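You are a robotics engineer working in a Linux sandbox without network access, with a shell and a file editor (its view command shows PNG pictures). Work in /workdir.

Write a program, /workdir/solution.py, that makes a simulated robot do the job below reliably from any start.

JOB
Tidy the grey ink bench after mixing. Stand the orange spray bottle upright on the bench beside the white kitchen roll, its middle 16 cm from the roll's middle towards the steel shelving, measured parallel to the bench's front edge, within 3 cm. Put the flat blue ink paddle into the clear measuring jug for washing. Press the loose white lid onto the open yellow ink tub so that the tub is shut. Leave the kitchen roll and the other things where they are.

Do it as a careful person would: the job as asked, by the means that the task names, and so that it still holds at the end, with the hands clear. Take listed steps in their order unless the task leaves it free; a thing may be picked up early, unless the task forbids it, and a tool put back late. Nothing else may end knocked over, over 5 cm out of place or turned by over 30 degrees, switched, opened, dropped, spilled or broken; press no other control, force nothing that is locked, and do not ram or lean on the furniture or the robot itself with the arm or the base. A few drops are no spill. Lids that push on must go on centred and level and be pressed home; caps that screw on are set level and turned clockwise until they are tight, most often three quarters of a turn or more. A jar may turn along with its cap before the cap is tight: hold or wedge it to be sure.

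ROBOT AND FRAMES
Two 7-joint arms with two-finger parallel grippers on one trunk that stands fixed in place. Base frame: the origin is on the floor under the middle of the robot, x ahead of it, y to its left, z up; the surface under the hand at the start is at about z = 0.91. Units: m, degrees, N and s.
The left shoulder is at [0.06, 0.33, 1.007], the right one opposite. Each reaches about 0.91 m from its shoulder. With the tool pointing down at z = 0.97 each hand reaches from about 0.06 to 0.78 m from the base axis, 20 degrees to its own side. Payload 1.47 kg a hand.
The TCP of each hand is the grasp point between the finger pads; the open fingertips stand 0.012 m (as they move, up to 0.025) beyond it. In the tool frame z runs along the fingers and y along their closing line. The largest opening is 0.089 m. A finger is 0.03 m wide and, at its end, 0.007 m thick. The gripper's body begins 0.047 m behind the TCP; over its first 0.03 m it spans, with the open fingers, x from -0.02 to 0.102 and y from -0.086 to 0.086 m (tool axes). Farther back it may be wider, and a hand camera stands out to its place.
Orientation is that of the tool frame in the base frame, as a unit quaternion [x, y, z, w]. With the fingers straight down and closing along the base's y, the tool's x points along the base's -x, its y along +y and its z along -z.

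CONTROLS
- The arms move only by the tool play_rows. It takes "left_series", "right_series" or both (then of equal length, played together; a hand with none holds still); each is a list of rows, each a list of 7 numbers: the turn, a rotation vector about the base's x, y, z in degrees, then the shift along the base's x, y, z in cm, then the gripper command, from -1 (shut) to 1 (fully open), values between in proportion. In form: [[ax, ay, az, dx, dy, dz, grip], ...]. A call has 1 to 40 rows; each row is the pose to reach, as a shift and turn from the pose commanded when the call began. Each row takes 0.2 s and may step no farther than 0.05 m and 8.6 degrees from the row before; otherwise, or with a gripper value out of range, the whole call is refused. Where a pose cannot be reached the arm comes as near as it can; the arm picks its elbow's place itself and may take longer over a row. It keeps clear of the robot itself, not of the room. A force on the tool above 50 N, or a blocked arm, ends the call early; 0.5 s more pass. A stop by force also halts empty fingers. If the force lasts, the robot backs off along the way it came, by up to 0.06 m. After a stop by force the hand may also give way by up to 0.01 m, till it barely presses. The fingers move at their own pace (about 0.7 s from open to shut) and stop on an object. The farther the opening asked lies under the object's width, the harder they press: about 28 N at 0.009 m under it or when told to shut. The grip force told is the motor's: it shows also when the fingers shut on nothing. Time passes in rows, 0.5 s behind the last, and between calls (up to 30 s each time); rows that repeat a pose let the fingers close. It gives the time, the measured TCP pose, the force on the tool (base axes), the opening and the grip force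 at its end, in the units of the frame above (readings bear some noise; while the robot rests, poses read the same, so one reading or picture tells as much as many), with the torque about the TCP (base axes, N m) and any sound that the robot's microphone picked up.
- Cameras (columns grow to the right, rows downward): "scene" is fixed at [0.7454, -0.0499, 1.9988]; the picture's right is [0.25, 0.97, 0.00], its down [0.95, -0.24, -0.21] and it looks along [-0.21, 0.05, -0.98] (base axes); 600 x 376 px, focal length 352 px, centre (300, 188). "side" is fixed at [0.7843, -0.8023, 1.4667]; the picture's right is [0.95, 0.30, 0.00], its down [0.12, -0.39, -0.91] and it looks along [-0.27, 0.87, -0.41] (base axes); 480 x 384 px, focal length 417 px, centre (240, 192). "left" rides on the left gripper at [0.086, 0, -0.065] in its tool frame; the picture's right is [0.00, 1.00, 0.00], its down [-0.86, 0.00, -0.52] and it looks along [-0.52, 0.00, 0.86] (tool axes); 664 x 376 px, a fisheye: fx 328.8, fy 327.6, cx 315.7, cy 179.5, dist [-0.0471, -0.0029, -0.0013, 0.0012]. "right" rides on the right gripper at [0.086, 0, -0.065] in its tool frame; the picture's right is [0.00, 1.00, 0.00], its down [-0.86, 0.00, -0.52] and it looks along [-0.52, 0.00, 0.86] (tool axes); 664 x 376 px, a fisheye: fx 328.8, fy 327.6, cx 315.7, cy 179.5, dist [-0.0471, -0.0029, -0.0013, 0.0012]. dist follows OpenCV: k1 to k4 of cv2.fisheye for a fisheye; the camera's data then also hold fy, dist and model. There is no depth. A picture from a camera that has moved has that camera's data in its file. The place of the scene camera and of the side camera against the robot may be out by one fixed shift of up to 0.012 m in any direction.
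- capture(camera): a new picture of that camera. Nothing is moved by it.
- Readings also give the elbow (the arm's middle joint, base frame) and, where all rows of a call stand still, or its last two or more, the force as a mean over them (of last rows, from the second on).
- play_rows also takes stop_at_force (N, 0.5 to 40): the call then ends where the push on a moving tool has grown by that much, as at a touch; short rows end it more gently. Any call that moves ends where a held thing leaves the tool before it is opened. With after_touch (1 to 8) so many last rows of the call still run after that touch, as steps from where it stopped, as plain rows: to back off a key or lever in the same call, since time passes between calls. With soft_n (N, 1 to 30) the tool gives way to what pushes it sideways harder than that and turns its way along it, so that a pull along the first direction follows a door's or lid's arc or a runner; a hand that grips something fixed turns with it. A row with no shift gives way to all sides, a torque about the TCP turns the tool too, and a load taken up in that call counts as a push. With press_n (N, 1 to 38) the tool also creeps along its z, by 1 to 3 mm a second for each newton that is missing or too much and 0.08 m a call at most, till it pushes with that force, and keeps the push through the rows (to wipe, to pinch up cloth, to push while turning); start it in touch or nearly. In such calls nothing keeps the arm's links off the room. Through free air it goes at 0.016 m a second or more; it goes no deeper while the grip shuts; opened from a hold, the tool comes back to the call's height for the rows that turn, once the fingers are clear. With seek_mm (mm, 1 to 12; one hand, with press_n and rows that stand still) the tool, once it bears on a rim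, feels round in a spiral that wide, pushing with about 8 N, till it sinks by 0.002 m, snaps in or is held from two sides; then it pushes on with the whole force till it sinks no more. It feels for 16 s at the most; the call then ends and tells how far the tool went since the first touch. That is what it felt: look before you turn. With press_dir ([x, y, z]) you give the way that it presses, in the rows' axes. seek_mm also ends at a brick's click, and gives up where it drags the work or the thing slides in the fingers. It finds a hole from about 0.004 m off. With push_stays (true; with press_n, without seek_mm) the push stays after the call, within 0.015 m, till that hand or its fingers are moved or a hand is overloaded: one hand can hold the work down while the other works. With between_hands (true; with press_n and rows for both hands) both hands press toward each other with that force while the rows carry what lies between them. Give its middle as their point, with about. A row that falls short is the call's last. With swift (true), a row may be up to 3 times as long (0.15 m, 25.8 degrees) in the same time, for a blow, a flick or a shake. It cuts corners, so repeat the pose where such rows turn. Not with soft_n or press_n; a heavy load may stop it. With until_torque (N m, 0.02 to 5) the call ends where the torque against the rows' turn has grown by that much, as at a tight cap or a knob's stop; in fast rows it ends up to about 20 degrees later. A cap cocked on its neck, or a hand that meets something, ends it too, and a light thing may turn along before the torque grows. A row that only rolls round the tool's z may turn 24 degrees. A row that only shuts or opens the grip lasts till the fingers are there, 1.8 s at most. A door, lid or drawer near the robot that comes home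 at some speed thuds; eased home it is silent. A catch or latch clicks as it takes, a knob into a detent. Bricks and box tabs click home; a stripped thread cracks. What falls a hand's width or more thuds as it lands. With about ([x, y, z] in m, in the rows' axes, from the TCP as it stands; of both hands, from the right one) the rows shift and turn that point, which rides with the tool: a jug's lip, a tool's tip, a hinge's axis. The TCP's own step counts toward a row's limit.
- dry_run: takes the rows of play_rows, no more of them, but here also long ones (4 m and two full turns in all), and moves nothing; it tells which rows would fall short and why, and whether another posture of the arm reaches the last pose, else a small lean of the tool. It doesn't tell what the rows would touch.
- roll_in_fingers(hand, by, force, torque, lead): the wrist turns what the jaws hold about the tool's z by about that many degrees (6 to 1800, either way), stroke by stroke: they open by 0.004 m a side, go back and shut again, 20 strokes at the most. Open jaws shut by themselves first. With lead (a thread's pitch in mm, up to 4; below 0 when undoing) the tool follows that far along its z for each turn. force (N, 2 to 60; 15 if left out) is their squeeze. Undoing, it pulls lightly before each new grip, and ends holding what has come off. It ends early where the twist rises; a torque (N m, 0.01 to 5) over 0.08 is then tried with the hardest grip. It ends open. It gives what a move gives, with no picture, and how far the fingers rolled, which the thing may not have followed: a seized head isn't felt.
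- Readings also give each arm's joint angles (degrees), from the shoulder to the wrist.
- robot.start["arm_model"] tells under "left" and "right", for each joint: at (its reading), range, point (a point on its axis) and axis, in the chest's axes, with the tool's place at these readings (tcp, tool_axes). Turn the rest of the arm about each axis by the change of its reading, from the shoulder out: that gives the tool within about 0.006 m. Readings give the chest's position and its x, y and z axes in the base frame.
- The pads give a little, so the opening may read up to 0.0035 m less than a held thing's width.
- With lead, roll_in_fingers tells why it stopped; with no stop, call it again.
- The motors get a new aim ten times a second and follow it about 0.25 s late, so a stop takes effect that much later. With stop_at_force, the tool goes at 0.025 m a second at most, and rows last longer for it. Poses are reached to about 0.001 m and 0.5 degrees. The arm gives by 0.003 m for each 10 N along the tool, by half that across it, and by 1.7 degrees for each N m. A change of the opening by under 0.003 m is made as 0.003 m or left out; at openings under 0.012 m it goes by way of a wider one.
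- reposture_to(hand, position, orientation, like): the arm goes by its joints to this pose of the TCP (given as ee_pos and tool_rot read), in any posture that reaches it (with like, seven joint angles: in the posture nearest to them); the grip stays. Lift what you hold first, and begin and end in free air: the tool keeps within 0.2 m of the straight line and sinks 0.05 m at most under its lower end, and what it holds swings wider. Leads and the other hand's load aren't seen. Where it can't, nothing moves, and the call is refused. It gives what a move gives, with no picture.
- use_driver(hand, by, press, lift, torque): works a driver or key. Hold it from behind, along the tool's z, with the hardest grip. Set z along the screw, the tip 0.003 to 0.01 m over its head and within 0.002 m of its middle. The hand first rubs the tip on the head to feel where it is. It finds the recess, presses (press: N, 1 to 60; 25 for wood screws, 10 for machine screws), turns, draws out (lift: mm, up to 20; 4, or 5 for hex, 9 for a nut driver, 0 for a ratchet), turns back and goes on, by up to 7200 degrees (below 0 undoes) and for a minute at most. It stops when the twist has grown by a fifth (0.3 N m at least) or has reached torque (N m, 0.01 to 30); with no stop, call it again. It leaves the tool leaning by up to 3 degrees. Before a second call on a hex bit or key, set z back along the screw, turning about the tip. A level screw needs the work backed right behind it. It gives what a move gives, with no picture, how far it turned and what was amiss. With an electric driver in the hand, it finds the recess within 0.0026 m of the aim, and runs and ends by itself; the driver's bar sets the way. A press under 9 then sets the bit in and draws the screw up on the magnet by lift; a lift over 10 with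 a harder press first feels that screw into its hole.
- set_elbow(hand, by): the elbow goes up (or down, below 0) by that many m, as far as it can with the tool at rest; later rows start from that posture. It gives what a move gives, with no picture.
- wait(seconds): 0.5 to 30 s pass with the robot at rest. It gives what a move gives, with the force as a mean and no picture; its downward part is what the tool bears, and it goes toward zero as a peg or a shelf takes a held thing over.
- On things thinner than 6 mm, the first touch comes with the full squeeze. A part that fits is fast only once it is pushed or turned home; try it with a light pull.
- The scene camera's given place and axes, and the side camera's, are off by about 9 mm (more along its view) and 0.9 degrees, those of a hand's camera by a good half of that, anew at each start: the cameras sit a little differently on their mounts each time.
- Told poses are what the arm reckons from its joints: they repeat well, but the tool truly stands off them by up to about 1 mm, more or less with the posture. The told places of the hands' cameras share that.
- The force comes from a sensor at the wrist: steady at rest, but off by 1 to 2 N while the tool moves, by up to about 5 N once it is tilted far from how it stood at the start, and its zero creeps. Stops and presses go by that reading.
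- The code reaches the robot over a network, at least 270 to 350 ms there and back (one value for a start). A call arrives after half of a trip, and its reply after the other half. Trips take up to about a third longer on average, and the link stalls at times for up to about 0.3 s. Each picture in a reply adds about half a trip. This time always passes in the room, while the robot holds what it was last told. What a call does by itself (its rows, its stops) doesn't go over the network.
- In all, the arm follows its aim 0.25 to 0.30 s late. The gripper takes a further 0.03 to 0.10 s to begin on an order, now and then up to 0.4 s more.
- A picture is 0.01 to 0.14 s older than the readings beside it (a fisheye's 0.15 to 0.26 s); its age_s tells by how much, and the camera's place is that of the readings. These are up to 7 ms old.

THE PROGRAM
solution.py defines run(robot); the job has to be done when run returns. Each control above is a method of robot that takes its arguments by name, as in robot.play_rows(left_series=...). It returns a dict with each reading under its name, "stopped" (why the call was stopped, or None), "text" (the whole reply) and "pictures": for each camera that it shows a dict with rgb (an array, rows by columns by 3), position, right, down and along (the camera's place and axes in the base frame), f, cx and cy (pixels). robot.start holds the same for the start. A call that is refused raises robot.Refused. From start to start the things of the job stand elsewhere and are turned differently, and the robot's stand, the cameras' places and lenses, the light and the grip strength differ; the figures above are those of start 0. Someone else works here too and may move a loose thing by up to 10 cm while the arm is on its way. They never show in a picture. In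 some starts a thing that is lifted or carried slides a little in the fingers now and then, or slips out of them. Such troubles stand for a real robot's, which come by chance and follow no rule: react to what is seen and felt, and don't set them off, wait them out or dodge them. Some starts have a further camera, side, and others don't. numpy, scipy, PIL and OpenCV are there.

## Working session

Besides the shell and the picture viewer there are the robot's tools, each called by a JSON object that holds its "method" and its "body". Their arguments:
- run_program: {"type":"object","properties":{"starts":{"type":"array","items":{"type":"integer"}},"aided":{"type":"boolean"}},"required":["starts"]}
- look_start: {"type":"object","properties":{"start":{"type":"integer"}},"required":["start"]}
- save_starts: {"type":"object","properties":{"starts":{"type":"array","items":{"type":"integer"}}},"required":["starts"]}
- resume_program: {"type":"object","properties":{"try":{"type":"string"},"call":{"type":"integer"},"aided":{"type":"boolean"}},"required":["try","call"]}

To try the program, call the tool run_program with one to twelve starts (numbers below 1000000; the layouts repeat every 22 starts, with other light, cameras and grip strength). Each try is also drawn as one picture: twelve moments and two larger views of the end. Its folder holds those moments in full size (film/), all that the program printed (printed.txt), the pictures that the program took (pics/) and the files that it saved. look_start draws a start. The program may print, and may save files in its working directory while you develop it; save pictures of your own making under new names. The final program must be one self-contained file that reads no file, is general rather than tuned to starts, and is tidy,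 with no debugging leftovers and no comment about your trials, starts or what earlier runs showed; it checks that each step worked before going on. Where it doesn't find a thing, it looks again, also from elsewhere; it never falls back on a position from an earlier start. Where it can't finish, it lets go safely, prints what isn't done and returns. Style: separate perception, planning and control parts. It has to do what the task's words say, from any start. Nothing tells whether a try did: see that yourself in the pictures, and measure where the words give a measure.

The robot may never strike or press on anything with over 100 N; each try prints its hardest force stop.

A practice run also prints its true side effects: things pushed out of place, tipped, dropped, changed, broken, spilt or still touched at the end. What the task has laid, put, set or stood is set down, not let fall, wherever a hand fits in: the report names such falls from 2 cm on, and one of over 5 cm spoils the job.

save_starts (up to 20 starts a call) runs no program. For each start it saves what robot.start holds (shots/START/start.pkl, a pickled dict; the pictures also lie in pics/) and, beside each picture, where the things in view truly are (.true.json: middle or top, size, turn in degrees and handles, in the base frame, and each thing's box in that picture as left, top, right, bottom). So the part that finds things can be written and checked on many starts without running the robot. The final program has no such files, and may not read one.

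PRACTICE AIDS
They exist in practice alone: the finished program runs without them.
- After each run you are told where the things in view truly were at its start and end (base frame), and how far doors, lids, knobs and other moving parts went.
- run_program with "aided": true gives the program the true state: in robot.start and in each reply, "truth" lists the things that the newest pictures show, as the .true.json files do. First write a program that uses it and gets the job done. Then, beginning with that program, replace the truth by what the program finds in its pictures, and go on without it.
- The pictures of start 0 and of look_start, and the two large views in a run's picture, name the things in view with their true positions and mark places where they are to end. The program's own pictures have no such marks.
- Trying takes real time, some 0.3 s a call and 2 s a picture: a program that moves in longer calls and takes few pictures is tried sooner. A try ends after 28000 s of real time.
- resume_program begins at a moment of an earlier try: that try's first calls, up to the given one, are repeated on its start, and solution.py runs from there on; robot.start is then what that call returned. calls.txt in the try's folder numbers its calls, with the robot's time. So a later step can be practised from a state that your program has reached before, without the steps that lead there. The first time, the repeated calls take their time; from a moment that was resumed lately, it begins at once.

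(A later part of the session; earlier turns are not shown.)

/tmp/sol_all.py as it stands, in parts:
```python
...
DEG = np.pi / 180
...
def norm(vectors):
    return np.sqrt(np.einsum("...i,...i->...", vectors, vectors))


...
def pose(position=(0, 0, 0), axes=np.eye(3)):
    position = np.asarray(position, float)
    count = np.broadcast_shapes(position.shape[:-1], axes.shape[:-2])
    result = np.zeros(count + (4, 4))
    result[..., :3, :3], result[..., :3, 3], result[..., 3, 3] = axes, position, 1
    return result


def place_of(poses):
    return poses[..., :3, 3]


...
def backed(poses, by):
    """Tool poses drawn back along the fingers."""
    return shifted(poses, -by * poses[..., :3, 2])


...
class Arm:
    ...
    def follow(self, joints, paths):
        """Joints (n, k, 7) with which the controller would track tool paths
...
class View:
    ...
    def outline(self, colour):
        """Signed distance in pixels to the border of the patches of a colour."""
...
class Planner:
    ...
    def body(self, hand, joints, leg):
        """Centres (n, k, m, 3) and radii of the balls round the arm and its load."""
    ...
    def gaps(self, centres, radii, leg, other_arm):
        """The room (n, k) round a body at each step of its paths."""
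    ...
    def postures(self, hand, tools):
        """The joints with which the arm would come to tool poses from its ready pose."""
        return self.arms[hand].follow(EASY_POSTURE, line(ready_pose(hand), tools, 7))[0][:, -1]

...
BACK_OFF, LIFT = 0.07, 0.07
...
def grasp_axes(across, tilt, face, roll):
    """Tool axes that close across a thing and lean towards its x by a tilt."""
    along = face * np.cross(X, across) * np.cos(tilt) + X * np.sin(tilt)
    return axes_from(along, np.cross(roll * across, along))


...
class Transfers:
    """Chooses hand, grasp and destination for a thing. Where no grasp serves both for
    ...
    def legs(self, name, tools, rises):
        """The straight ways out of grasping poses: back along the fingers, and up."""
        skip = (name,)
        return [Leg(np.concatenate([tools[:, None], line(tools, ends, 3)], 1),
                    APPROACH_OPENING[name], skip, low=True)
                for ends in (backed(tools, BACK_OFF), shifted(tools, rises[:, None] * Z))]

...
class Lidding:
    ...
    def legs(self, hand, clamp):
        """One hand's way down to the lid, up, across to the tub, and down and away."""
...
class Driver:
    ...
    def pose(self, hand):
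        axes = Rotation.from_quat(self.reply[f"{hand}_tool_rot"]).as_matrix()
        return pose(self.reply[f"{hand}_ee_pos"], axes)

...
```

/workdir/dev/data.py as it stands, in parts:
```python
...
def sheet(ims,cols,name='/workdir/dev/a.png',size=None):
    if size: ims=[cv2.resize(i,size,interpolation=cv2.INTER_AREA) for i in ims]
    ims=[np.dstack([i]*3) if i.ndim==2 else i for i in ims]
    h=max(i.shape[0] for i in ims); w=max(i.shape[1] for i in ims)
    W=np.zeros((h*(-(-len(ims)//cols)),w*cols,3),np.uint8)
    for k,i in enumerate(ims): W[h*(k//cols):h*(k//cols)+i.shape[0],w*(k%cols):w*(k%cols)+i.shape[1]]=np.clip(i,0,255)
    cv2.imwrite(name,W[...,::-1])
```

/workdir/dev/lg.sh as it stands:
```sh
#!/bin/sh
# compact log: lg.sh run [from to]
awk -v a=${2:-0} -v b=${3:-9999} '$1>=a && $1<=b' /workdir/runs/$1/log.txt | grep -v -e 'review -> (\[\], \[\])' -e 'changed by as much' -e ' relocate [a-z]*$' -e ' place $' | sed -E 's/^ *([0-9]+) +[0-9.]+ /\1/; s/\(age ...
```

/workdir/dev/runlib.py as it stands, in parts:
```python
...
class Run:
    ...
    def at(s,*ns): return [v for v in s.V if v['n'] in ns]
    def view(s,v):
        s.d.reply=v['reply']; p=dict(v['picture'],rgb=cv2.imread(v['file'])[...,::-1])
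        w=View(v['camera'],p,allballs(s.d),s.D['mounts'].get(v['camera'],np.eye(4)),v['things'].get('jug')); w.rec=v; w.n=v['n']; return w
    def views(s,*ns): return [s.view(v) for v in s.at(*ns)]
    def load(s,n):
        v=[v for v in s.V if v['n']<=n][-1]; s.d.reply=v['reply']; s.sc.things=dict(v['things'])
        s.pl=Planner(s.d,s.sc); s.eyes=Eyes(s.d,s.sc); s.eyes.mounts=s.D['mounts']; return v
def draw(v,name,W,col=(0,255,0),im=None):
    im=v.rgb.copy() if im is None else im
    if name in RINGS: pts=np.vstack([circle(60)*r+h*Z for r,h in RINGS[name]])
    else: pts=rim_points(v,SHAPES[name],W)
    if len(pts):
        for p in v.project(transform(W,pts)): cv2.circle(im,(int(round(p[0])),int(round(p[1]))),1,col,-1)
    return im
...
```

```bash
cd /workdir; dev/lg.sh 015_start11 20 100 | cut -c1-140; echo; dev/lg.sh 015_start9 20 232 | grep -v -e ' m [a-z]* True' -e touch -e lower | cut -c1-150
```

```text
20 find bottle err[1.2,2.6,0.2] paddle err[-0.7,1.1,-0.5] brush err[-2.9,2.2,0.0] tub err[1.0,1.3,-0.5] roll err[-0.8,1.0,0.0] lid err[-1.3,
20 pick bottle
20  plan left c22.1 (.085 .000 .000) tilt30.0 cam+1 
25  m bottle True 0.88 (.704 .078 .942) yaw1 el-5 err[-0.5,2.1,0.2] 
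27  m bottle True 0.93 (.704 .078 .942) yaw1 el-5 err[-0.4,1.9,0.2] 
29  m bottle True 0.92 (.704 .078 .942) yaw1 el-5 err[-0.6,1.8,0.2] 
30  grip left .0788 
34  seen bottle (.085 .000 .001) tilt30.0 cam+1 was (.085 .000 -.000) tilt30.2 cam+1 cert 0.95 err[0.1,2.0,0.1] w.0788 tt 95 
39  seen bottle (.084 -.000 .001) tilt29.7 cam+1 was (.085 .000 .001) tilt30.0 cam+1 cert 0.94 err[0.4,2.0,0.1] w.0788 tt 95 
39  lower (.532 .318 .942) yaw-17 el-5
42   touch True dz 0.3 F[-0.6  0.1 -2.6] [-1,4,4,127,12,25,-24] 
45   seen bottle (.084 .000 .000) tilt29.4 cam+1 was (.084 -.000 .001) tilt29.7 cam+1 cert 0.94 err[1.0,2.1,0.3] w.0788 tt 95 
54  m bottle True 0.95 (.532 .317 .942) yaw-16 el-5 err[0.4,2.1,0.2] 
55 pick bottle
55  plan left c4.8 (.085 .000 .003) tilt-15.0 cam+1 
60  m bottle True 0.86 (.532 .318 .942) yaw-17 el-5 err[0.0,2.2,0.2] 
62  m bottle True 0.56 (.528 .316 .942) yaw-15 el-5 err[-2.4,2.3,0.2] 
64  m bottle False 0.42 (.528 .316 .942) yaw-15 el-5 err[-2.4,2.3,0.2] 
65  pick SETBACK the bottle is no longer before the fingers
72  m bottle True 0.94 (.532 .317 .942) yaw-16 el-5 err[0.8,1.8,0.2] 
73 pick bottle
73  plan left c4.8 (.085 .000 .003) tilt-15.0 cam+1 
78  m bottle True 0.84 (.532 .318 .942) yaw-17 el-5 err[0.2,2.2,0.2] 
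80  m bottle False 0.49 (.532 .318 .942) yaw-17 el-5 err[0.2,2.2,0.2] 
81     ! play_rows {'left hand out of reach,approached as far as the arm can': 'row 10 (row 10: the arm is stretched; short by .005 m and 0.
81  pick SETBACK the bottle is no longer before the fingers
88  m bottle True 0.94 (.532 .317 .942) yaw-16 el-5 err[1.0,1.8,0.2] 
89 pick bottle
89  plan left c4.8 (.085 .000 .003) tilt-15.0 cam+1 
94  m bottle True 0.83 (.531 .318 .942) yaw-16 el-5 err[0.0,2.3,0.2] 
96  m bottle False 0.53 (.531 .318 .942) yaw-16 el-5 err[0.0,2.3,0.2] 
97     ! play_rows {'left hand out of reach,approached as far as the arm can': 'row 10 (row 10: the arm is stretched; short by .004 m and 0.
97  pick SETBACK the bottle is no longer before the fingers

20 find bottle err[0.9,1.5,0.2] paddle err[-0.6,-0.7,-0.5] brush err[-3.6,-0.3,0.0] tub err[-0.5,0.9,-0.5] roll err[-0.3,-0.8,0.0] lid err[-0.8,-0.5,-
20 pick bottle
20  plan SETBACK neither hand can take the bottle
20  pick SETBACK neither hand can take the bottle
27 pick bottle
27  plan left c66.8 (.085 .000 -.005) tilt40.0 cam+1 
37  grip left .0788 
38     ! play_rows {'stopped': 'stopped in row 6 (left hand): the held thing left the tool
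39  place SETBACK the bottle has slipped out of the fingers
44 find bottle err[1.3,1.0,0.2] 
51 pick bottle
51  plan SETBACK neither hand can take the bottle
51  pick SETBACK neither hand can take the bottle
58 pick bottle
58  plan left c41.3 (.085 .000 -.005) tilt40.0 cam+1 
69  grip left .0788 
73  seen bottle (.085 -.002 -.004) tilt39.6 cam+1 was (.085 .000 -.004) tilt39.9 cam+1 cert 0.97 err[1.1,0.3,-0.4] w.0788 tt 95 
74     ! play_rows {'stopped': 'stopped in row 6 (left hand): the held thing left the tool
74     joints off by 87 left [25,42,-8,46,-6,64,23] [36,-9,0,134,-18,22,28]
74  place SETBACK a move was cut short: stopped in row 6 (left hand): the held thing left the tool
80 find bottle err[1.0,0.8,0.2] 
88 pick bottle
88  plan SETBACK neither hand can take the bottle
88  pick SETBACK neither hand can take the bottle
95 pick bottle
95  plan SETBACK neither hand can take the bottle
95  pick SETBACK neither hand can take the bottle
102 pick bottle
102  plan SETBACK neither hand can take the bottle
102  pick SETBACK neither hand can take the bottle
109 pick bottle
109  plan left c34.0 (.085 .000 .000) tilt35.0 cam+1 
115  review ([brush],[]) {bot: 0.99,pad: 0.97,bru: 0.76,tub: 0.83,rol: 0.72,lid: 0.75,jug: 0.37} 
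123  pick SETBACK the brush is not where it was
131 pick paddle
131  plan left c6.7 (-.105 -.000 .024) tilt15.0 cam-1 
142  grip left .0220 
143     ! play_rows {'stopped': 'stopped in row 8 (left hand): the held thing left the tool
144  place SETBACK the paddle has slipped out of the fingers
149 find paddle err[-1.0,-0.8,-0.5] 
156 pick paddle
156  plan left c8.1 (-.089 -.000 .024) tilt15.0 cam-1 
167  grip left .0220 
168     ! play_rows {'stopped': 'stopped in row 6 (left hand): the held thing left the tool
169  place SETBACK the paddle has slipped out of the fingers
174 find paddle err[-0.7,-1.1,-0.5] 
181 pick paddle
181  plan left c8.1 (-.089 -.000 .024) tilt15.0 cam-1 
192  grip left .0220 
196  seen paddle (-.089 -.001 .022) tilt15.7 cam-1 was (-.089 -.000 .024) tilt14.5 cam-1 cert 0.87 err[1.1,-1.1,-1.1] w.0220 tt 0 
202  seen paddle (-.091 -.001 .022) tilt13.3 cam-1 was (-.089 -.001 .022) tilt15.7 cam-1 cert 0.93 err[-0.7,-2.0,0.7] w.0220 tt 113 
214  review ([paddle],[]) {pad: 0.94} 
215 clamp (.549 .137 .910) yaw75 el0 (.482 -.139 .910) yaw75 el0 
215 bring 
229  carry (.544 .140 .910) yaw75 el-0 r.0752 sq0.6 dz0.0 Fz -0.4 0.2 
230  carry (.544 .139 .910) yaw75 el-0 r.0750 sq4.3 dz0.3 Fz -0.4 1.0 
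231  carry (.545 .139 .910) yaw75 el-0 r.0747 sq7.8 dz0.3 Fz -0.4 1.8 
232  carry (.545 .140 .910) yaw75 el-0 r.0748 sq10.3 dz-0.4 Fz 0.1 2.4 
232  deliver 
```

View /workdir/runs/015_start9/film.png

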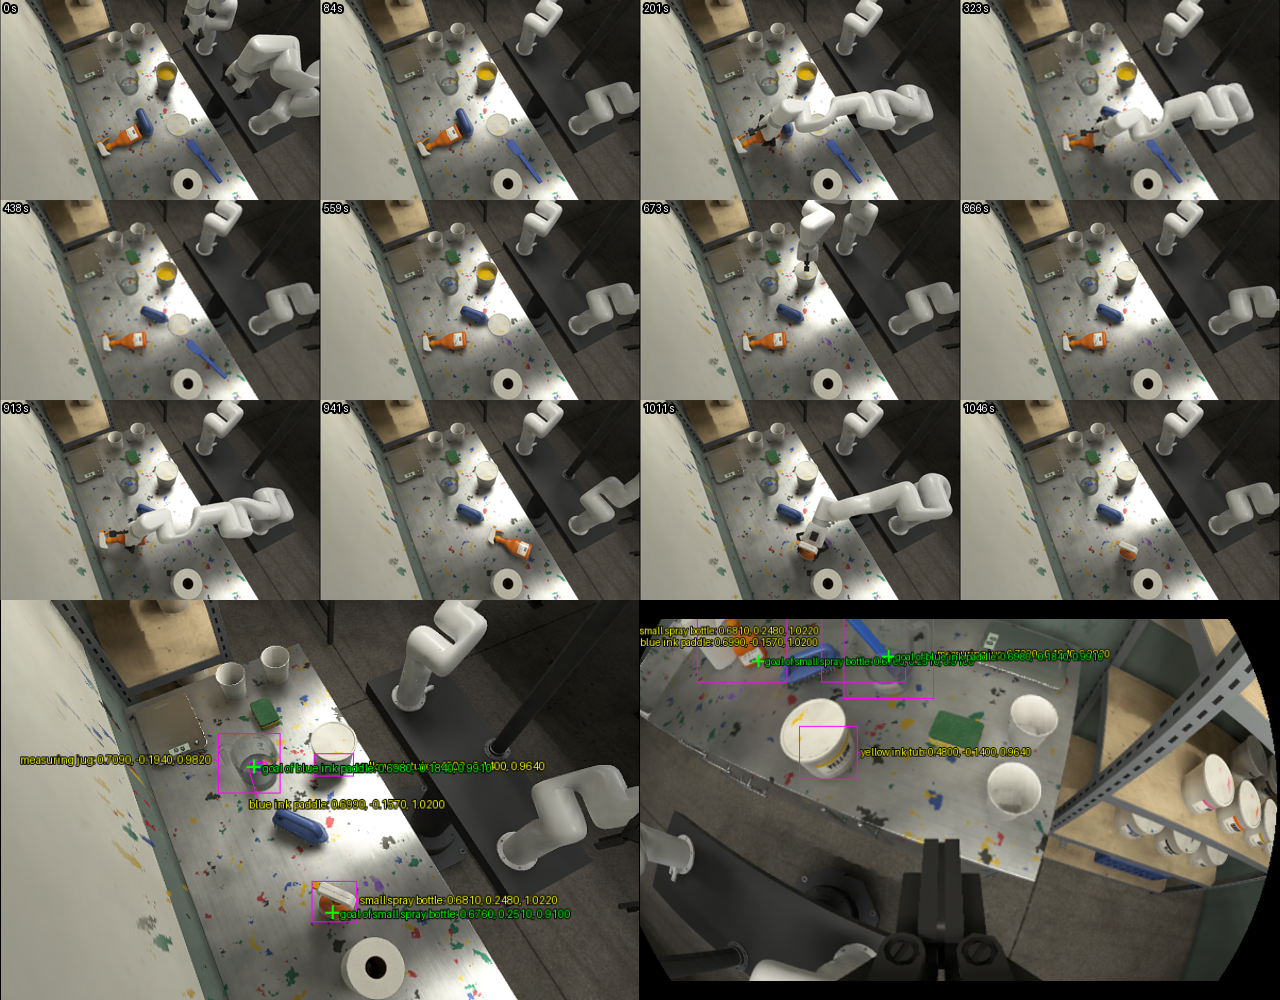

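```bash
cd /workdir/dev; python - <<'EOF'
from runlib import *
r=Run('015_start9')
last=None
for v in r.V:
    t=v['truth'].get('brush')
    if t and (last is None or norm(t[0]-last)>0.002): print(v['n'],t, 'bottle',v['truth']['bottle']); last=t[0]
ims=[r.view(v).rgb for v in r.at(70,71,78) ]
r=Run('015_start11')
for n in (62,64,80):
    v=r.views(n)[0]; W=r.at(60)[0]['things']['bottle']
    im=draw(v,'bottle',W); im=(im*(0.6+0.4*v.clear[...,None])).astype(np.uint8)
    cs,_=cv2.findContours(np.uint8(v.outline('orange')<0),cv2.RETR_EXTERNAL,cv2.CHAIN_APPROX_NONE); cv2.drawContours(im,cs,-1,(255,0,255),1); ims.append(im)
sheet(ims,3)
EOF
grep -n -e '^ 7[3-5] ' -e '^ 3[7-9] ' ../runs/015_start9/log.txt | cut -c1-150; sed -n 70,76p ../runs/015_start9/calls.txt | cut -c1-250
```

```text
7 (array([0.709, 0.054, 0.952]), 89.0, 0, 7) bottle (array([0.867, 0.077, 0.932]), 91.0, 95, 7)
77 (array([0.643, 0.039, 0.952]), 131.0, 0, 75) bottle (array([0.844, 0.093, 0.932]), 70.0, 95, 77)
236 (array([0.659, 0.021, 0.952]), 127.0, 0, 236) bottle (array([0.844, 0.093, 0.932]), 70.0, 95, 236)
16: 37  122.8   grip -> left 0.0788 [0.0s]
17: 38  122.8      ! play_rows {'stopped': 'stopped in row 6 (left hand): the held thing left the tool; the commanded pose is now the measured one'}
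18: 38  125.0  place 
19: 39  128.8   place SETBACK the bottle has slipped out of the fingers
40: 73  200.1   grasp_seen -> bottle (0.085 -0.002 -0.004) tilt39.6 cam+1 was (0.085 0.000 -0.004) tilt39.9 cam+1 cert 0.97 err[1.1, 0.3, -0.4](age0) 
41: 74  200.1      ! play_rows {'stopped': 'stopped in row 6 (left hand): the held thing left the tool; the commanded pose is now the measured one', '
42: 74  204.4      joints off by 87 left [25, 42, -8, 46, -6, 64, 23] [36, -9, 0, 134, -18, 22, 28]
43: 74  204.4   place SETBACK a move was cut short: stopped in row 6 (left hand): the held thing left the tool; the commanded pose is now the measured
70 200.1 s play_rows
71 200.4 s capture
72 201.0 s capture
73 201.5 s capture
74 204.4 s play_rows
75 208.2 s play_rows
76 213.6 s play_rows
```

View /workdir/dev/a.png

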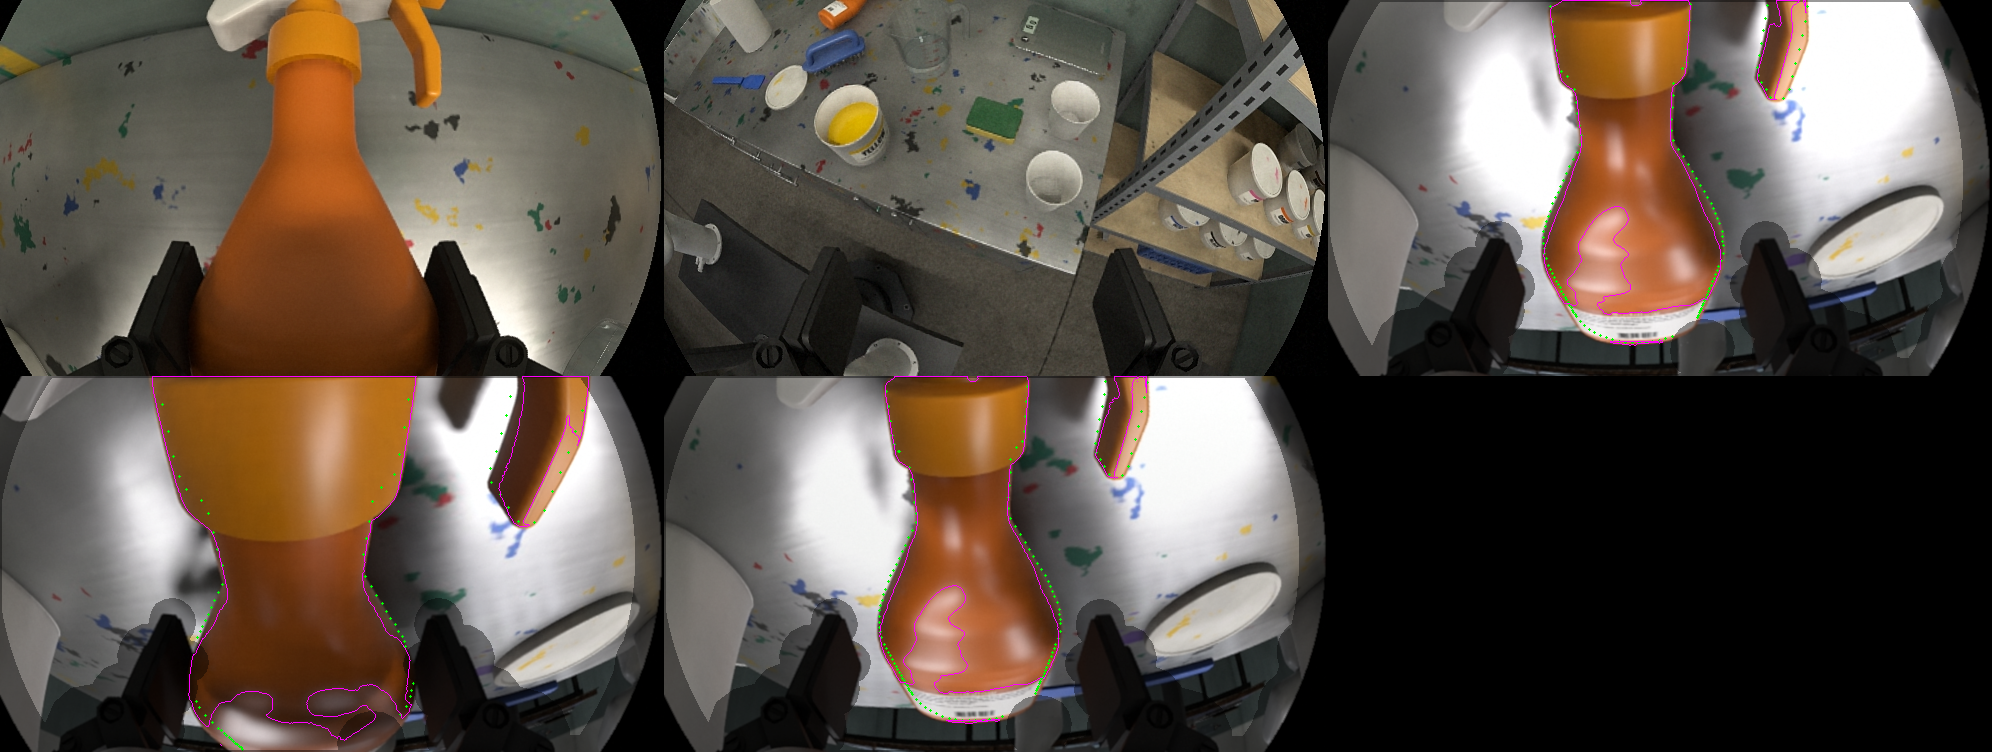

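```bash
cd /workdir/dev; cat > far.py <<'EOF'
from runlib import *
name='bottle'
for run,n,hands in (('015_start9',22,['left']),('015_start9',90,['left']),('015_start4',22,['left'])):
  r=Run(run); r.load(n); T=Transfers(r.pl); W=r.sc.things[name]; print(run,n,place_of(W),W[:3,0],place_of(r.sc.things['brush']))
  for hand in hands:
   for face,roll in itertools.product((-1,1),(-1,1)):
    for x,dep in ((.07,0),(.078,0),(.085,0),(.085,-.005)):
      out=[]
      for tilt in np.arange(20,51,5):
        g=pose(x*X+face*Z*dep,grasp_axes(Y,tilt*DEG,face,roll)); tool=W@g
        if tool[2,2]>0.3 or tool[2,0]<0: break
        wr=norm(place_of(backed(tool,.247))-r.d.arms[hand].shoulder)
        j=r.pl.postures(hand,tool[None]); o='%d:%.2f'%(tilt,wr)
        for leg in T.legs(name,tool[None],np.array([LIFT])):
            q,miss=r.d.arms[hand].follow(j,leg.paths); c,rad=r.pl.body(hand,q,leg); gap=r.pl.gaps(c,rad,leg,None)
            o+='/%s%.0f,%.0f'%('!' if miss.max()>.002 else '',q[0,:,3].min()/DEG,gap.min()*1e3)
        out.append(o)
      if out: print(' ',hand,x,dep,' '.join(out))
EOF
python far.py
```

```text
015_start9 22 [0.7557 0.0823 0.942 ] [ 0.9958  0.027  -0.0872] [0.7054 0.0532 0.91  ]
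  left 0.07 0 20:0.76/!13,-2/!13,-2 25:0.74/!18,3/!18,3 30:0.72/26,12/!2,12 35:0.70/49,4/31,4 40:0.68/58,-5/50,-5 45:0.67/65,-14/59,-14 50:0.65/69,-23/65,-22
  left 0.078 0 20:0.77/!9,-1/!9,-1 25:0.75/!19,3/!19,3 30:0.73/!9,12/!3,11 35:0.71/43,10/!15,10 40:0.69/54,1/44,1 45:0.67/61,-9/55,-8 50:0.66/66,-17/62,-17
  left 0.085 0 20:0.78/!5,-0/!5,-0 25:0.76/!16,3/!16,3 30:0.74/!24,12/!1,9 35:0.72/35,16/!22,16 40:0.70/50,6/38,7 45:0.68/58,-3/51,-2 50:0.66/63,-11/59,-10
  left 0.085 -0.005 20:0.78/!4,5/!4,5 25:0.76/!15,4/!15,4 30:0.74/!14,15/!2,12 35:0.72/33,19/!21,19 40:0.70/49,9/36,9 45:0.68/58,-0/50,0 50:0.66/63,-9/58,-8
015_start9 90 [0.7424 0.1389 0.942 ] [ 0.9342 -0.3459 -0.0872] [0.7054 0.0532 0.91  ]
  left 0.07 0 20:0.73/!1,13/!20,14 25:0.71/45,19/!27,19 30:0.69/59,16/47,16 35:0.67/68,12/60,12 40:0.65/76,8/70,9 45:0.63/82,0/77,4 50:0.61/86,-7/83,-2
  left 0.078 0 20:0.74/!11,12/!11,12 25:0.72/36,24/!22,24 30:0.70/54,23/40,23 35:0.68/65,18/56,18 40:0.66/73,8/66,8 45:0.64/79,4/74,4 50:0.62/84,-2/80,0
  left 0.085 0 20:0.75/!20,13/!20,12 25:0.73/!11,22/!16,22 30:0.71/49,21/27,21 35:0.68/61,19/52,19 40:0.66/70,14/63,14 45:0.65/76,5/71,5 50:0.63/81,-2/77,-2
  left 0.085 -0.005 20:0.75/!19,14/!19,14 25:0.73/!25,27/!19,27 30:0.71/48,22/26,22 35:0.69/60,21/50,21 40:0.67/69,17/62,17 45:0.65/76,8/70,8 50:0.63/81,2/77,2
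015_start4 22 [0.6353 0.0584 0.9378] [ 0.8338 -0.0792  0.5464] [0.5499 0.0371 0.91  ]
  left 0.07 0 20:0.50/107,10/105,7 25:0.49/111,11/108,8 30:0.47/118,5/116,6 35:0.46/119,-19/119,-19 40:0.46/118,-43/118,-43 45:0.45/117,-64/117,-64 50:0.45/110,-61/110,-58
  left 0.078 0 20:0.51/105,4/103,1 25:0.49/109,5/106,2 30:0.48/116,5/114,2 35:0.47/118,-17/117,-17 40:0.46/117,-38/117,-38 45:0.46/115,-59/115,-59 50:0.46/108,-57/108,-53
  left 0.085 0 20:0.51/104,-1/101,-2 25:0.50/107,-0/104,-2 30:0.49/114,0/112,-1 35:0.48/116,-14/116,-14 40:0.47/116,-34/116,-34 45:0.46/114,-55/114,-55 50:0.46/107,-53/107,-49
  left 0.085 -0.005 20:0.51/104,2/102,1 25:0.50/108,3/105,2 30:0.49/115,4/112,2 35:0.47/117,-10/116,-10 40:0.47/117,-30/117,-30 45:0.46/115,-52/115,-52 50:0.46/108,-50/108,-46
```

```bash
cd /workdir; wc -l src/*; cat src/p0_geometry.py
```

```text
  352 src/p0_geometry.py
  202 src/p1a_views.py
  260 src/p1b_find.py
  121 src/p1c_eyes.py
  217 src/p2a_paths.py
  213 src/p2b_places.py
  142 src/p2c_lid.py
  123 src/p3a_state.py
  447 src/p4_job.py
 2077 total
"""Tidy the ink bench: stand the spray bottle beside the kitchen roll, put the
paddle into the measuring jug and press the lid onto the ink tub.

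The file has five parts: geometry, perception, planning, control and the job.
Lengths are in metres, angles in radians, poses are 4 x 4 matrices in the base
frame, and most functions work on whole arrays of points or poses at once.
"""
import itertools
from contextlib import suppress
from functools import cached_property
from typing import NamedTuple

import cv2
import numpy as np
from scipy.ndimage import map_coordinates
from scipy.optimize import least_squares
from scipy.spatial import ConvexHull
from scipy.spatial.transform import Rotation

# =============================================================================
# Geometry: poses, the shapes of the things and the shape of the robot
# =============================================================================

X, Y, Z = np.eye(3)
DEG = np.pi / 180
HANDS = ("left", "right")
OTHER = {"left": "right", "right": "left"}
SIDE = {"left": 1.0, "right": -1.0}
BENCH = 0.91
OPEN = 0.0887


class Setback(Exception):
    """A step did not go as planned and has to be thought through again."""


def norm(vectors):
    return np.sqrt(np.einsum("...i,...i->...", vectors, vectors))


def unit(vectors):
    vectors = np.asarray(vectors, float)
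    return vectors / (norm(vectors)[..., None] + 1e-12)


def rotation(vectors):
    """Rotation matrices from rotation vectors."""
    vectors = np.asarray(vectors, float)
    matrices = Rotation.from_rotvec(vectors.reshape(-1, 3)).as_matrix()
    return matrices.reshape(vectors.shape + (3,))


def rotation_vector(matrices):
    vectors = Rotation.from_matrix(matrices.reshape(-1, 3, 3)).as_rotvec()
    return vectors.reshape(matrices.shape[:-1])


def about(axis, angles):
    return rotation(np.multiply.outer(angles, axis))


def axes_from(z, x):
    """The frame with this z axis whose x axis lies nearest to the given one."""
    z, x = np.broadcast_arrays(unit(z), np.asarray(x, float))
    y = unit(np.cross(z, x))
    return np.stack([np.cross(y, z), y, z], -1)


def pose(position=(0, 0, 0), axes=np.eye(3)):
    position = np.asarray(position, float)
    count = np.broadcast_shapes(position.shape[:-1], axes.shape[:-2])
    result = np.zeros(count + (4, 4))
    result[..., :3, :3], result[..., :3, 3], result[..., 3, 3] = axes, position, 1
    return result


def place_of(poses):
    return poses[..., :3, 3]


def axes_of(poses):
    return poses[..., :3, :3]


def shifted(poses, by):
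    return pose(place_of(poses) + by, axes_of(poses))


def backed(poses, by):
    """Tool poses drawn back along the fingers."""
    return shifted(poses, -by * poses[..., :3, 2])


def inverse(poses):
    return np.linalg.inv(poses)


def transform(poses, points):
    """Points (..., n, 3) given in the frames of poses (..., 4, 4)."""
    return points @ axes_of(poses).swapaxes(-1, -2) + place_of(poses)[..., None, :]


def seen_from(one_pose, points):
    return (points - place_of(one_pose)) @ axes_of(one_pose)


def on_bench(x, y, yaw=0.0):
    return pose(np.stack(np.broadcast_arrays(x, y, BENCH), -1), about(Z, yaw))


def at_height(poses, height):
    return shifted(poses, (BENCH + height - poses[..., 2, 3:]) * Z)


def combine(*sides):
    """Signed distance from the signed distances along perpendicular directions."""
    sides = np.array(np.broadcast_arrays(*sides))
    return np.sqrt((np.maximum(sides, 0) ** 2).sum(0)) + np.minimum(sides.max(0), 0)


def circle(count):
    angles = np.arange(count) * 2 * np.pi / count
    return np.c_[np.cos(angles), np.sin(angles), np.zeros(count)]


def lathed(*levels):
    """Corners of a round or oval piece, from (height, half width[, half depth]) levels."""
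    return np.vstack([circle(32) * (level[1], level[-1], 0) + level[0] * Z for level in levels])


def mirrored(*corners):
    """Corners of a piece that is symmetric about its xz plane."""
    return np.vstack([np.array(corners) * (1, y, 1) for y in (-1, 1)])


def block(xs, half_width, zs):
    return mirrored(*itertools.product(xs, [half_width], zs))


def laid(corners):
    """An upright piece laid down along x."""
    return corners[..., [2, 0, 1]]


class Shape:
    """A union of convex pieces; the plain ones don't have the thing's telling colour."""

    def __init__(self, *coloured, plain=()):
        self.coloured, self.pieces = len(coloured), coloured + plain
        self.planes = [np.unique(ConvexHull(piece).equations.round(6), axis=0)
                       for piece in self.pieces]
        self.corners = np.vstack(self.pieces)
        self.middle = (self.corners.min(0) + self.corners.max(0)) / 2
        self.radius = norm(self.corners - self.middle).max()

    def middle_at(self, poses):
        return transform(poses, self.middle[None])[..., 0, :]

    def distance(self, points):
        result = norm(points - self.middle) - self.radius
        near = result < 0.08
        result[near] = np.min([(points[near] @ planes[:, :3].T + planes[:, 3]).max(1)
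                               for planes in self.planes], 0)
        return result


# Round things and the brush have their origin on the bench, and the jug's x points
# to its handle. The bottle's x runs from its foot to its head and its y towards the
# trigger. The paddle's x runs from its middle to the blade and its y across it.

TUB_RADIUS, TUB_HEIGHT, INK_LEVEL = 0.061, 0.107, 0.068
LID_RADIUS, LID_HEIGHT = 0.065, 0.0095
ROLL_RADIUS, ROLL_HEIGHT = 0.056, 0.23
LID_SEAT = TUB_HEIGHT - 0.005
JUG_RADIUS, JUG_HEIGHT, JUG_FLOOR = 0.058, 0.145, 0.006
PADDLE_HALF, HANDLE_WIDTH, BOTTLE_WIDTH, BOTTLE_DEPTH = 0.125, 0.022, 0.08, 0.052

SHAPES = {
    "bottle": Shape(
        laid(lathed((0.0, 0.0395, 0.025), (0.005, 0.0408, 0.0265), (0.0735, 0.041, 0.0265),
                    (0.085, 0.0385, 0.026), (0.1, 0.032, 0.023), (0.135, 0.0135))),
        laid(lathed((0.131, 0.0135), (0.166, 0.0135))),
        laid(lathed((0.1635, 0.0165), (0.19, 0.0165))),
        laid(block((0.039, 0.044), 0.007, (0.156, 0.195))),
        laid(block((0.046, 0.0555), 0.007, (0.206, 0.22))),
        plain=(laid(block((-0.042, 0.046), 0.015, (0.19, 0.225))),)),
    "paddle": Shape(
        block((-PADDLE_HALF, 0.04), 0.011, (-0.005, 0.005)),
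        mirrored(*[(x, y, z) for x, y in ((0.04, 0.011), (0.06, 0.022), (PADDLE_HALF, 0.022))
                   for z in (-0.002, 0.002)])),
    "brush": Shape(
        mirrored(*[(x, y, z) for x, y in ((-0.08, 0.028), (0.045, 0.031), (0.081, 0.004))
                   for z in (0.018, 0.038)]),
        mirrored((-0.076, 0.015, 0.04), (-0.068, 0.015, 0.074), (-0.055, 0.009, 0.084),
                 (0.036, 0.009, 0.084), (0.05, 0.015, 0.072), (0.064, 0.015, 0.04)),
        plain=(block((-0.075, 0.06), 0.028, (0.0, 0.02)),)),
    "jug": Shape(
        lathed((0.0, 0.051), (JUG_HEIGHT, JUG_RADIUS + 0.002)),
        block((-0.072, 0.102), 0.014, (0.12, JUG_HEIGHT)),
        block((0.08, 0.102), 0.014, (0.04, JUG_HEIGHT))),
    "tub": Shape(lathed((0.0, 0.055), (TUB_HEIGHT, TUB_RADIUS))),
    "lid": Shape(lathed((0.0, LID_RADIUS), (LID_HEIGHT, LID_RADIUS))),
    "roll": Shape(lathed((0.0, ROLL_RADIUS), (ROLL_HEIGHT, ROLL_RADIUS))),
}

# The poses in which things come to rest, on a bench whose top is at zero.
FACES = pose(axes=about(X, np.array([0, np.pi])))
LYING = {"bottle": pose(0.032 * Z, about(Y, 5 * DEG)) @ FACES, "paddle": pose(0.0055 * Z) @ FACES}
RESTS = {"bottle": (*LYING["bottle"], pose(axes=about(Y, -90 * DEG))),
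         "paddle": LYING["paddle"], "brush": (pose(),)}

# Balls (x, y, z, radius) that cover what a hand may carry.
LOAD_BALLS = {
    "bottle": np.array(
        [(x, y, 0, 0.028) for x in (0.02, 0.05, 0.08) for y in (-0.016, 0.016)]
        + [(0.12, 0, 0, 0.026), (0.16, 0, 0, 0.02), (0.165, 0.042, 0, 0.013)]
        + [(0.207, y, 0, 0.021) for y in (-0.026, 0.008, 0.042)]),
    "paddle": np.array(
        [(x, 0, 0, 0.012) for x in np.arange(-0.115, 0.06, 0.03)]
        + [(x, y, 0, 0.012) for x in (0.08, 0.115) for y in (-0.012, 0.012)]),
    "lid": np.c_[circle(20) * (LID_RADIUS - 0.005) + 0.005 * Z, np.full(20, 0.006)],
}

# Balls (joint, x, y, z, radius) round the right arm's links; the left mirrors them.
LINK_BALLS = np.array([
    (0, 0, 0, -0.1, 0.06), (0, 0, 0, 0, 0.065),
    (1, 0, 0.09, 0, 0.06), (1, 0, 0.09, 0.08, 0.06), (1, 0, 0, 0.12, 0.06),
    (1, 0, 0, 0.2, 0.06), (2, 0, 0, -0.04, 0.06), (2, 0.0525, 0, 0, 0.065),
    (3, 0, -0.07, 0, 0.06), (3, -0.04, -0.07, 0.07, 0.06), (3, -0.0775, 0, 0.1, 0.055),
    (3, -0.0775, 0, 0.16, 0.055), (4, 0, -0.025, -0.135, 0.05), (4, 0, -0.055, -0.07, 0.045),
    (4, 0, -0.05, 0, 0.05), (5, 0, 0.005, 0, 0.055), (5, -0.076, 0, -0.012, 0.05),
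    (5, -0.076, 0, 0.045, 0.05)])
FINGER_BALLS = 12
CAMERA_IN_TOOL = pose((0.086, 0, -0.065), axes_from((-0.52, 0, 0.86), Y))


def fingertip_reach(opening):
    """How far the fingertips stand beyond the TCP."""
    return np.interp(opening, (0, 0.022, 0.045, 0.067, OPEN),
                     (0.0246, 0.0256, 0.024, 0.020, 0.0125))


def hand_balls(opening):
    """Balls round the gripper in the tool frame, those of the fingers first."""
    tip, half = fingertip_reach(opening), opening / 2
    balls = [(x * (0.015 - radius), y * (half + radius), tip - back, radius)
             for back, radius in ((0.004, 0.004), (0.02, 0.008), (0.04, 0.01))
             for x in (-1, 1) for y in (-1, 1)]
    for y in (-1, 1):
        balls += [(0, y * (half + 0.018), tip - 0.056, 0.017),               # knuckles
                  (0, y * (0.047 + 0.62 * half), tip - 0.078, 0.016),
                  (-0.012, y * 0.014, -0.057, 0.011), (0.012, y * 0.014, -0.057, 0.011),
                  (0, y * 0.028, -0.075, 0.027), (0, y * 0.024, -0.11, 0.033),  # body
                  (0, y * 0.018, -0.15, 0.042),
                  (-0.049, y * 0.009, -0.092, 0.012), (-0.049, y * 0.009, -0.114, 0.012)]
    balls += [(0.09, 0, -0.078, 0.026), (0.064, 0, -0.115, 0.026)]           # camera
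    return np.array(balls)


class Arm:
    """Kinematics of one arm, for many postures at once."""

    def __init__(self, hand, start):
        model = start["arm_model"][hand]
        chest = pose(start["chest position"], np.array(start["chest axes"]).T)
        points = transform(chest, np.array(model["point"] + [model["tcp"]]))
        axes = unit(model["axis"]) @ axes_of(chest).T
        tool = axes_of(chest) @ np.array(model["tool_axes"]).T
        for i, reading in enumerate(model["at"]):
            undo = rotation(-axes[i] * reading * DEG)
            points[i + 1:] = (points[i + 1:] - points[i]) @ undo.T + points[i]
            axes[i + 1:] = axes[i + 1:] @ undo.T
            tool = undo @ tool
        self.shoulder, self.links, self.axes = points[0], np.diff(points, axis=0), axes
        self.tool = axes_from(tool[:, 2], tool[:, 0])
        self.cross = np.cross(np.eye(3), axes[:, None])
        self.limits = np.array(model["range"]).T * DEG
        self.link_balls = LINK_BALLS * (1, 1, -SIDE[hand], 1, 1)

    def frames(self, joints):
        """Places (n, 8, 3) and axes (n, 8, 3, 3) of the seven joints and the tool."""
        sin, cos = np.sin(joints)[..., None, None], np.cos(joints)[..., None, None]
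        turns = np.eye(3) + sin * self.cross + (1 - cos) * (self.cross @ self.cross)
        places, axes = [np.tile(self.shoulder, (len(joints), 1))], [turns[:, 0]]
        for i in range(7):
            places.append(places[-1] + axes[-1] @ self.links[i])
            axes.append(axes[-1] @ (turns[:, i + 1] if i < 6 else self.tool))
        return np.stack(places, 1), np.stack(axes, 1)

    def follow(self, joints, paths):
        """Joints (n, k, 7) with which the controller would track tool paths
        (n, k, 4, 4), moving them as little as it can, and by how much it misses."""
        joints = np.broadcast_to(joints, (len(paths), 7))
        postures, misses = [], []
        for targets in paths.swapaxes(0, 1):
            for _ in range(3):
                places, axes = self.frames(joints)
                turn = np.cross(axes[:, 7], axes_of(targets), axis=1).sum(2) / 2
                error = np.hstack([place_of(targets) - places[:, 7], 0.25 * turn])
                spin = np.einsum("nijk,ik->nij", axes[:, :7], self.axes)
                sweep = np.cross(spin, places[:, 7:] - places[:, :7])
                jacobian = np.concatenate([sweep, 0.25 * spin], 2)
                gram = jacobian.swapaxes(1, 2) @ jacobian + 2e-5 * np.eye(6)
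                step = (jacobian @ np.linalg.solve(gram, error[..., None]))[..., 0]
                joints = joints + step / np.maximum(1, norm(step) / 0.5)[:, None]
            postures.append(joints)
            misses.append(norm(error))
        return np.stack(postures, 1), np.stack(misses, 1)

    def balls(self, joints, opening):
        """Centres (n, m, 3) and radii (m) of the balls round the hand, then the arm."""
        places, axes = self.frames(joints)
        hand = hand_balls(opening)
        balls = np.vstack([hand, self.link_balls[:, 1:]])
        link = np.r_[np.full(len(hand), 7), self.link_balls[:, 0]].astype(int)
        offsets = np.einsum("nmij,mj->nmi", axes[:, link], balls[:, :3])
        return places[:, link] + offsets, balls[:, 3]


def raised(lids):
    """Whether lids are up at the tub's rim rather than down on the bench."""
    return bool(np.all(lids[..., 2, 3] > BENCH + TUB_HEIGHT / 2))


class Scene:
    """What is known of the bench and of the things on it."""

    def __init__(self):
        self.things = {}
        self.front = self.wall = self.end = None

    def distance(self, points, skip=()):
        """How far points are from the furniture and the things, the bench top apart."""
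        x, y, z = np.moveaxis(points, -1, 0)
        if self.front is None:
            return np.minimum(combine(0.2 - x, z - BENCH - ROLL_HEIGHT - 0.03), 0.82 - x)
        shelving = combine(self.front + 0.15 - x, y - self.end)
        sundries = combine(self.front - x, y - self.end - 0.27, z - BENCH - 0.095)
        result = np.minimum(self.wall - x, np.minimum(shelving, sundries))
        for name, where in self.things.items():
            if name not in skip:
                result = np.minimum(result, SHAPES[name].distance(seen_from(where, points)))
        return result

    def covered(self):
        """Whether the lid lies on the tub."""
        return "tub" in self.things and "lid" in self.things and raised(self.things["lid"])

    def inset(self, points):
        """How far inside the bench's outline points lie, seen from above."""
        x, y = points[..., 0], points[..., 1]
        return np.minimum(np.minimum(x - self.front, self.wall - x), y - self.end)
```

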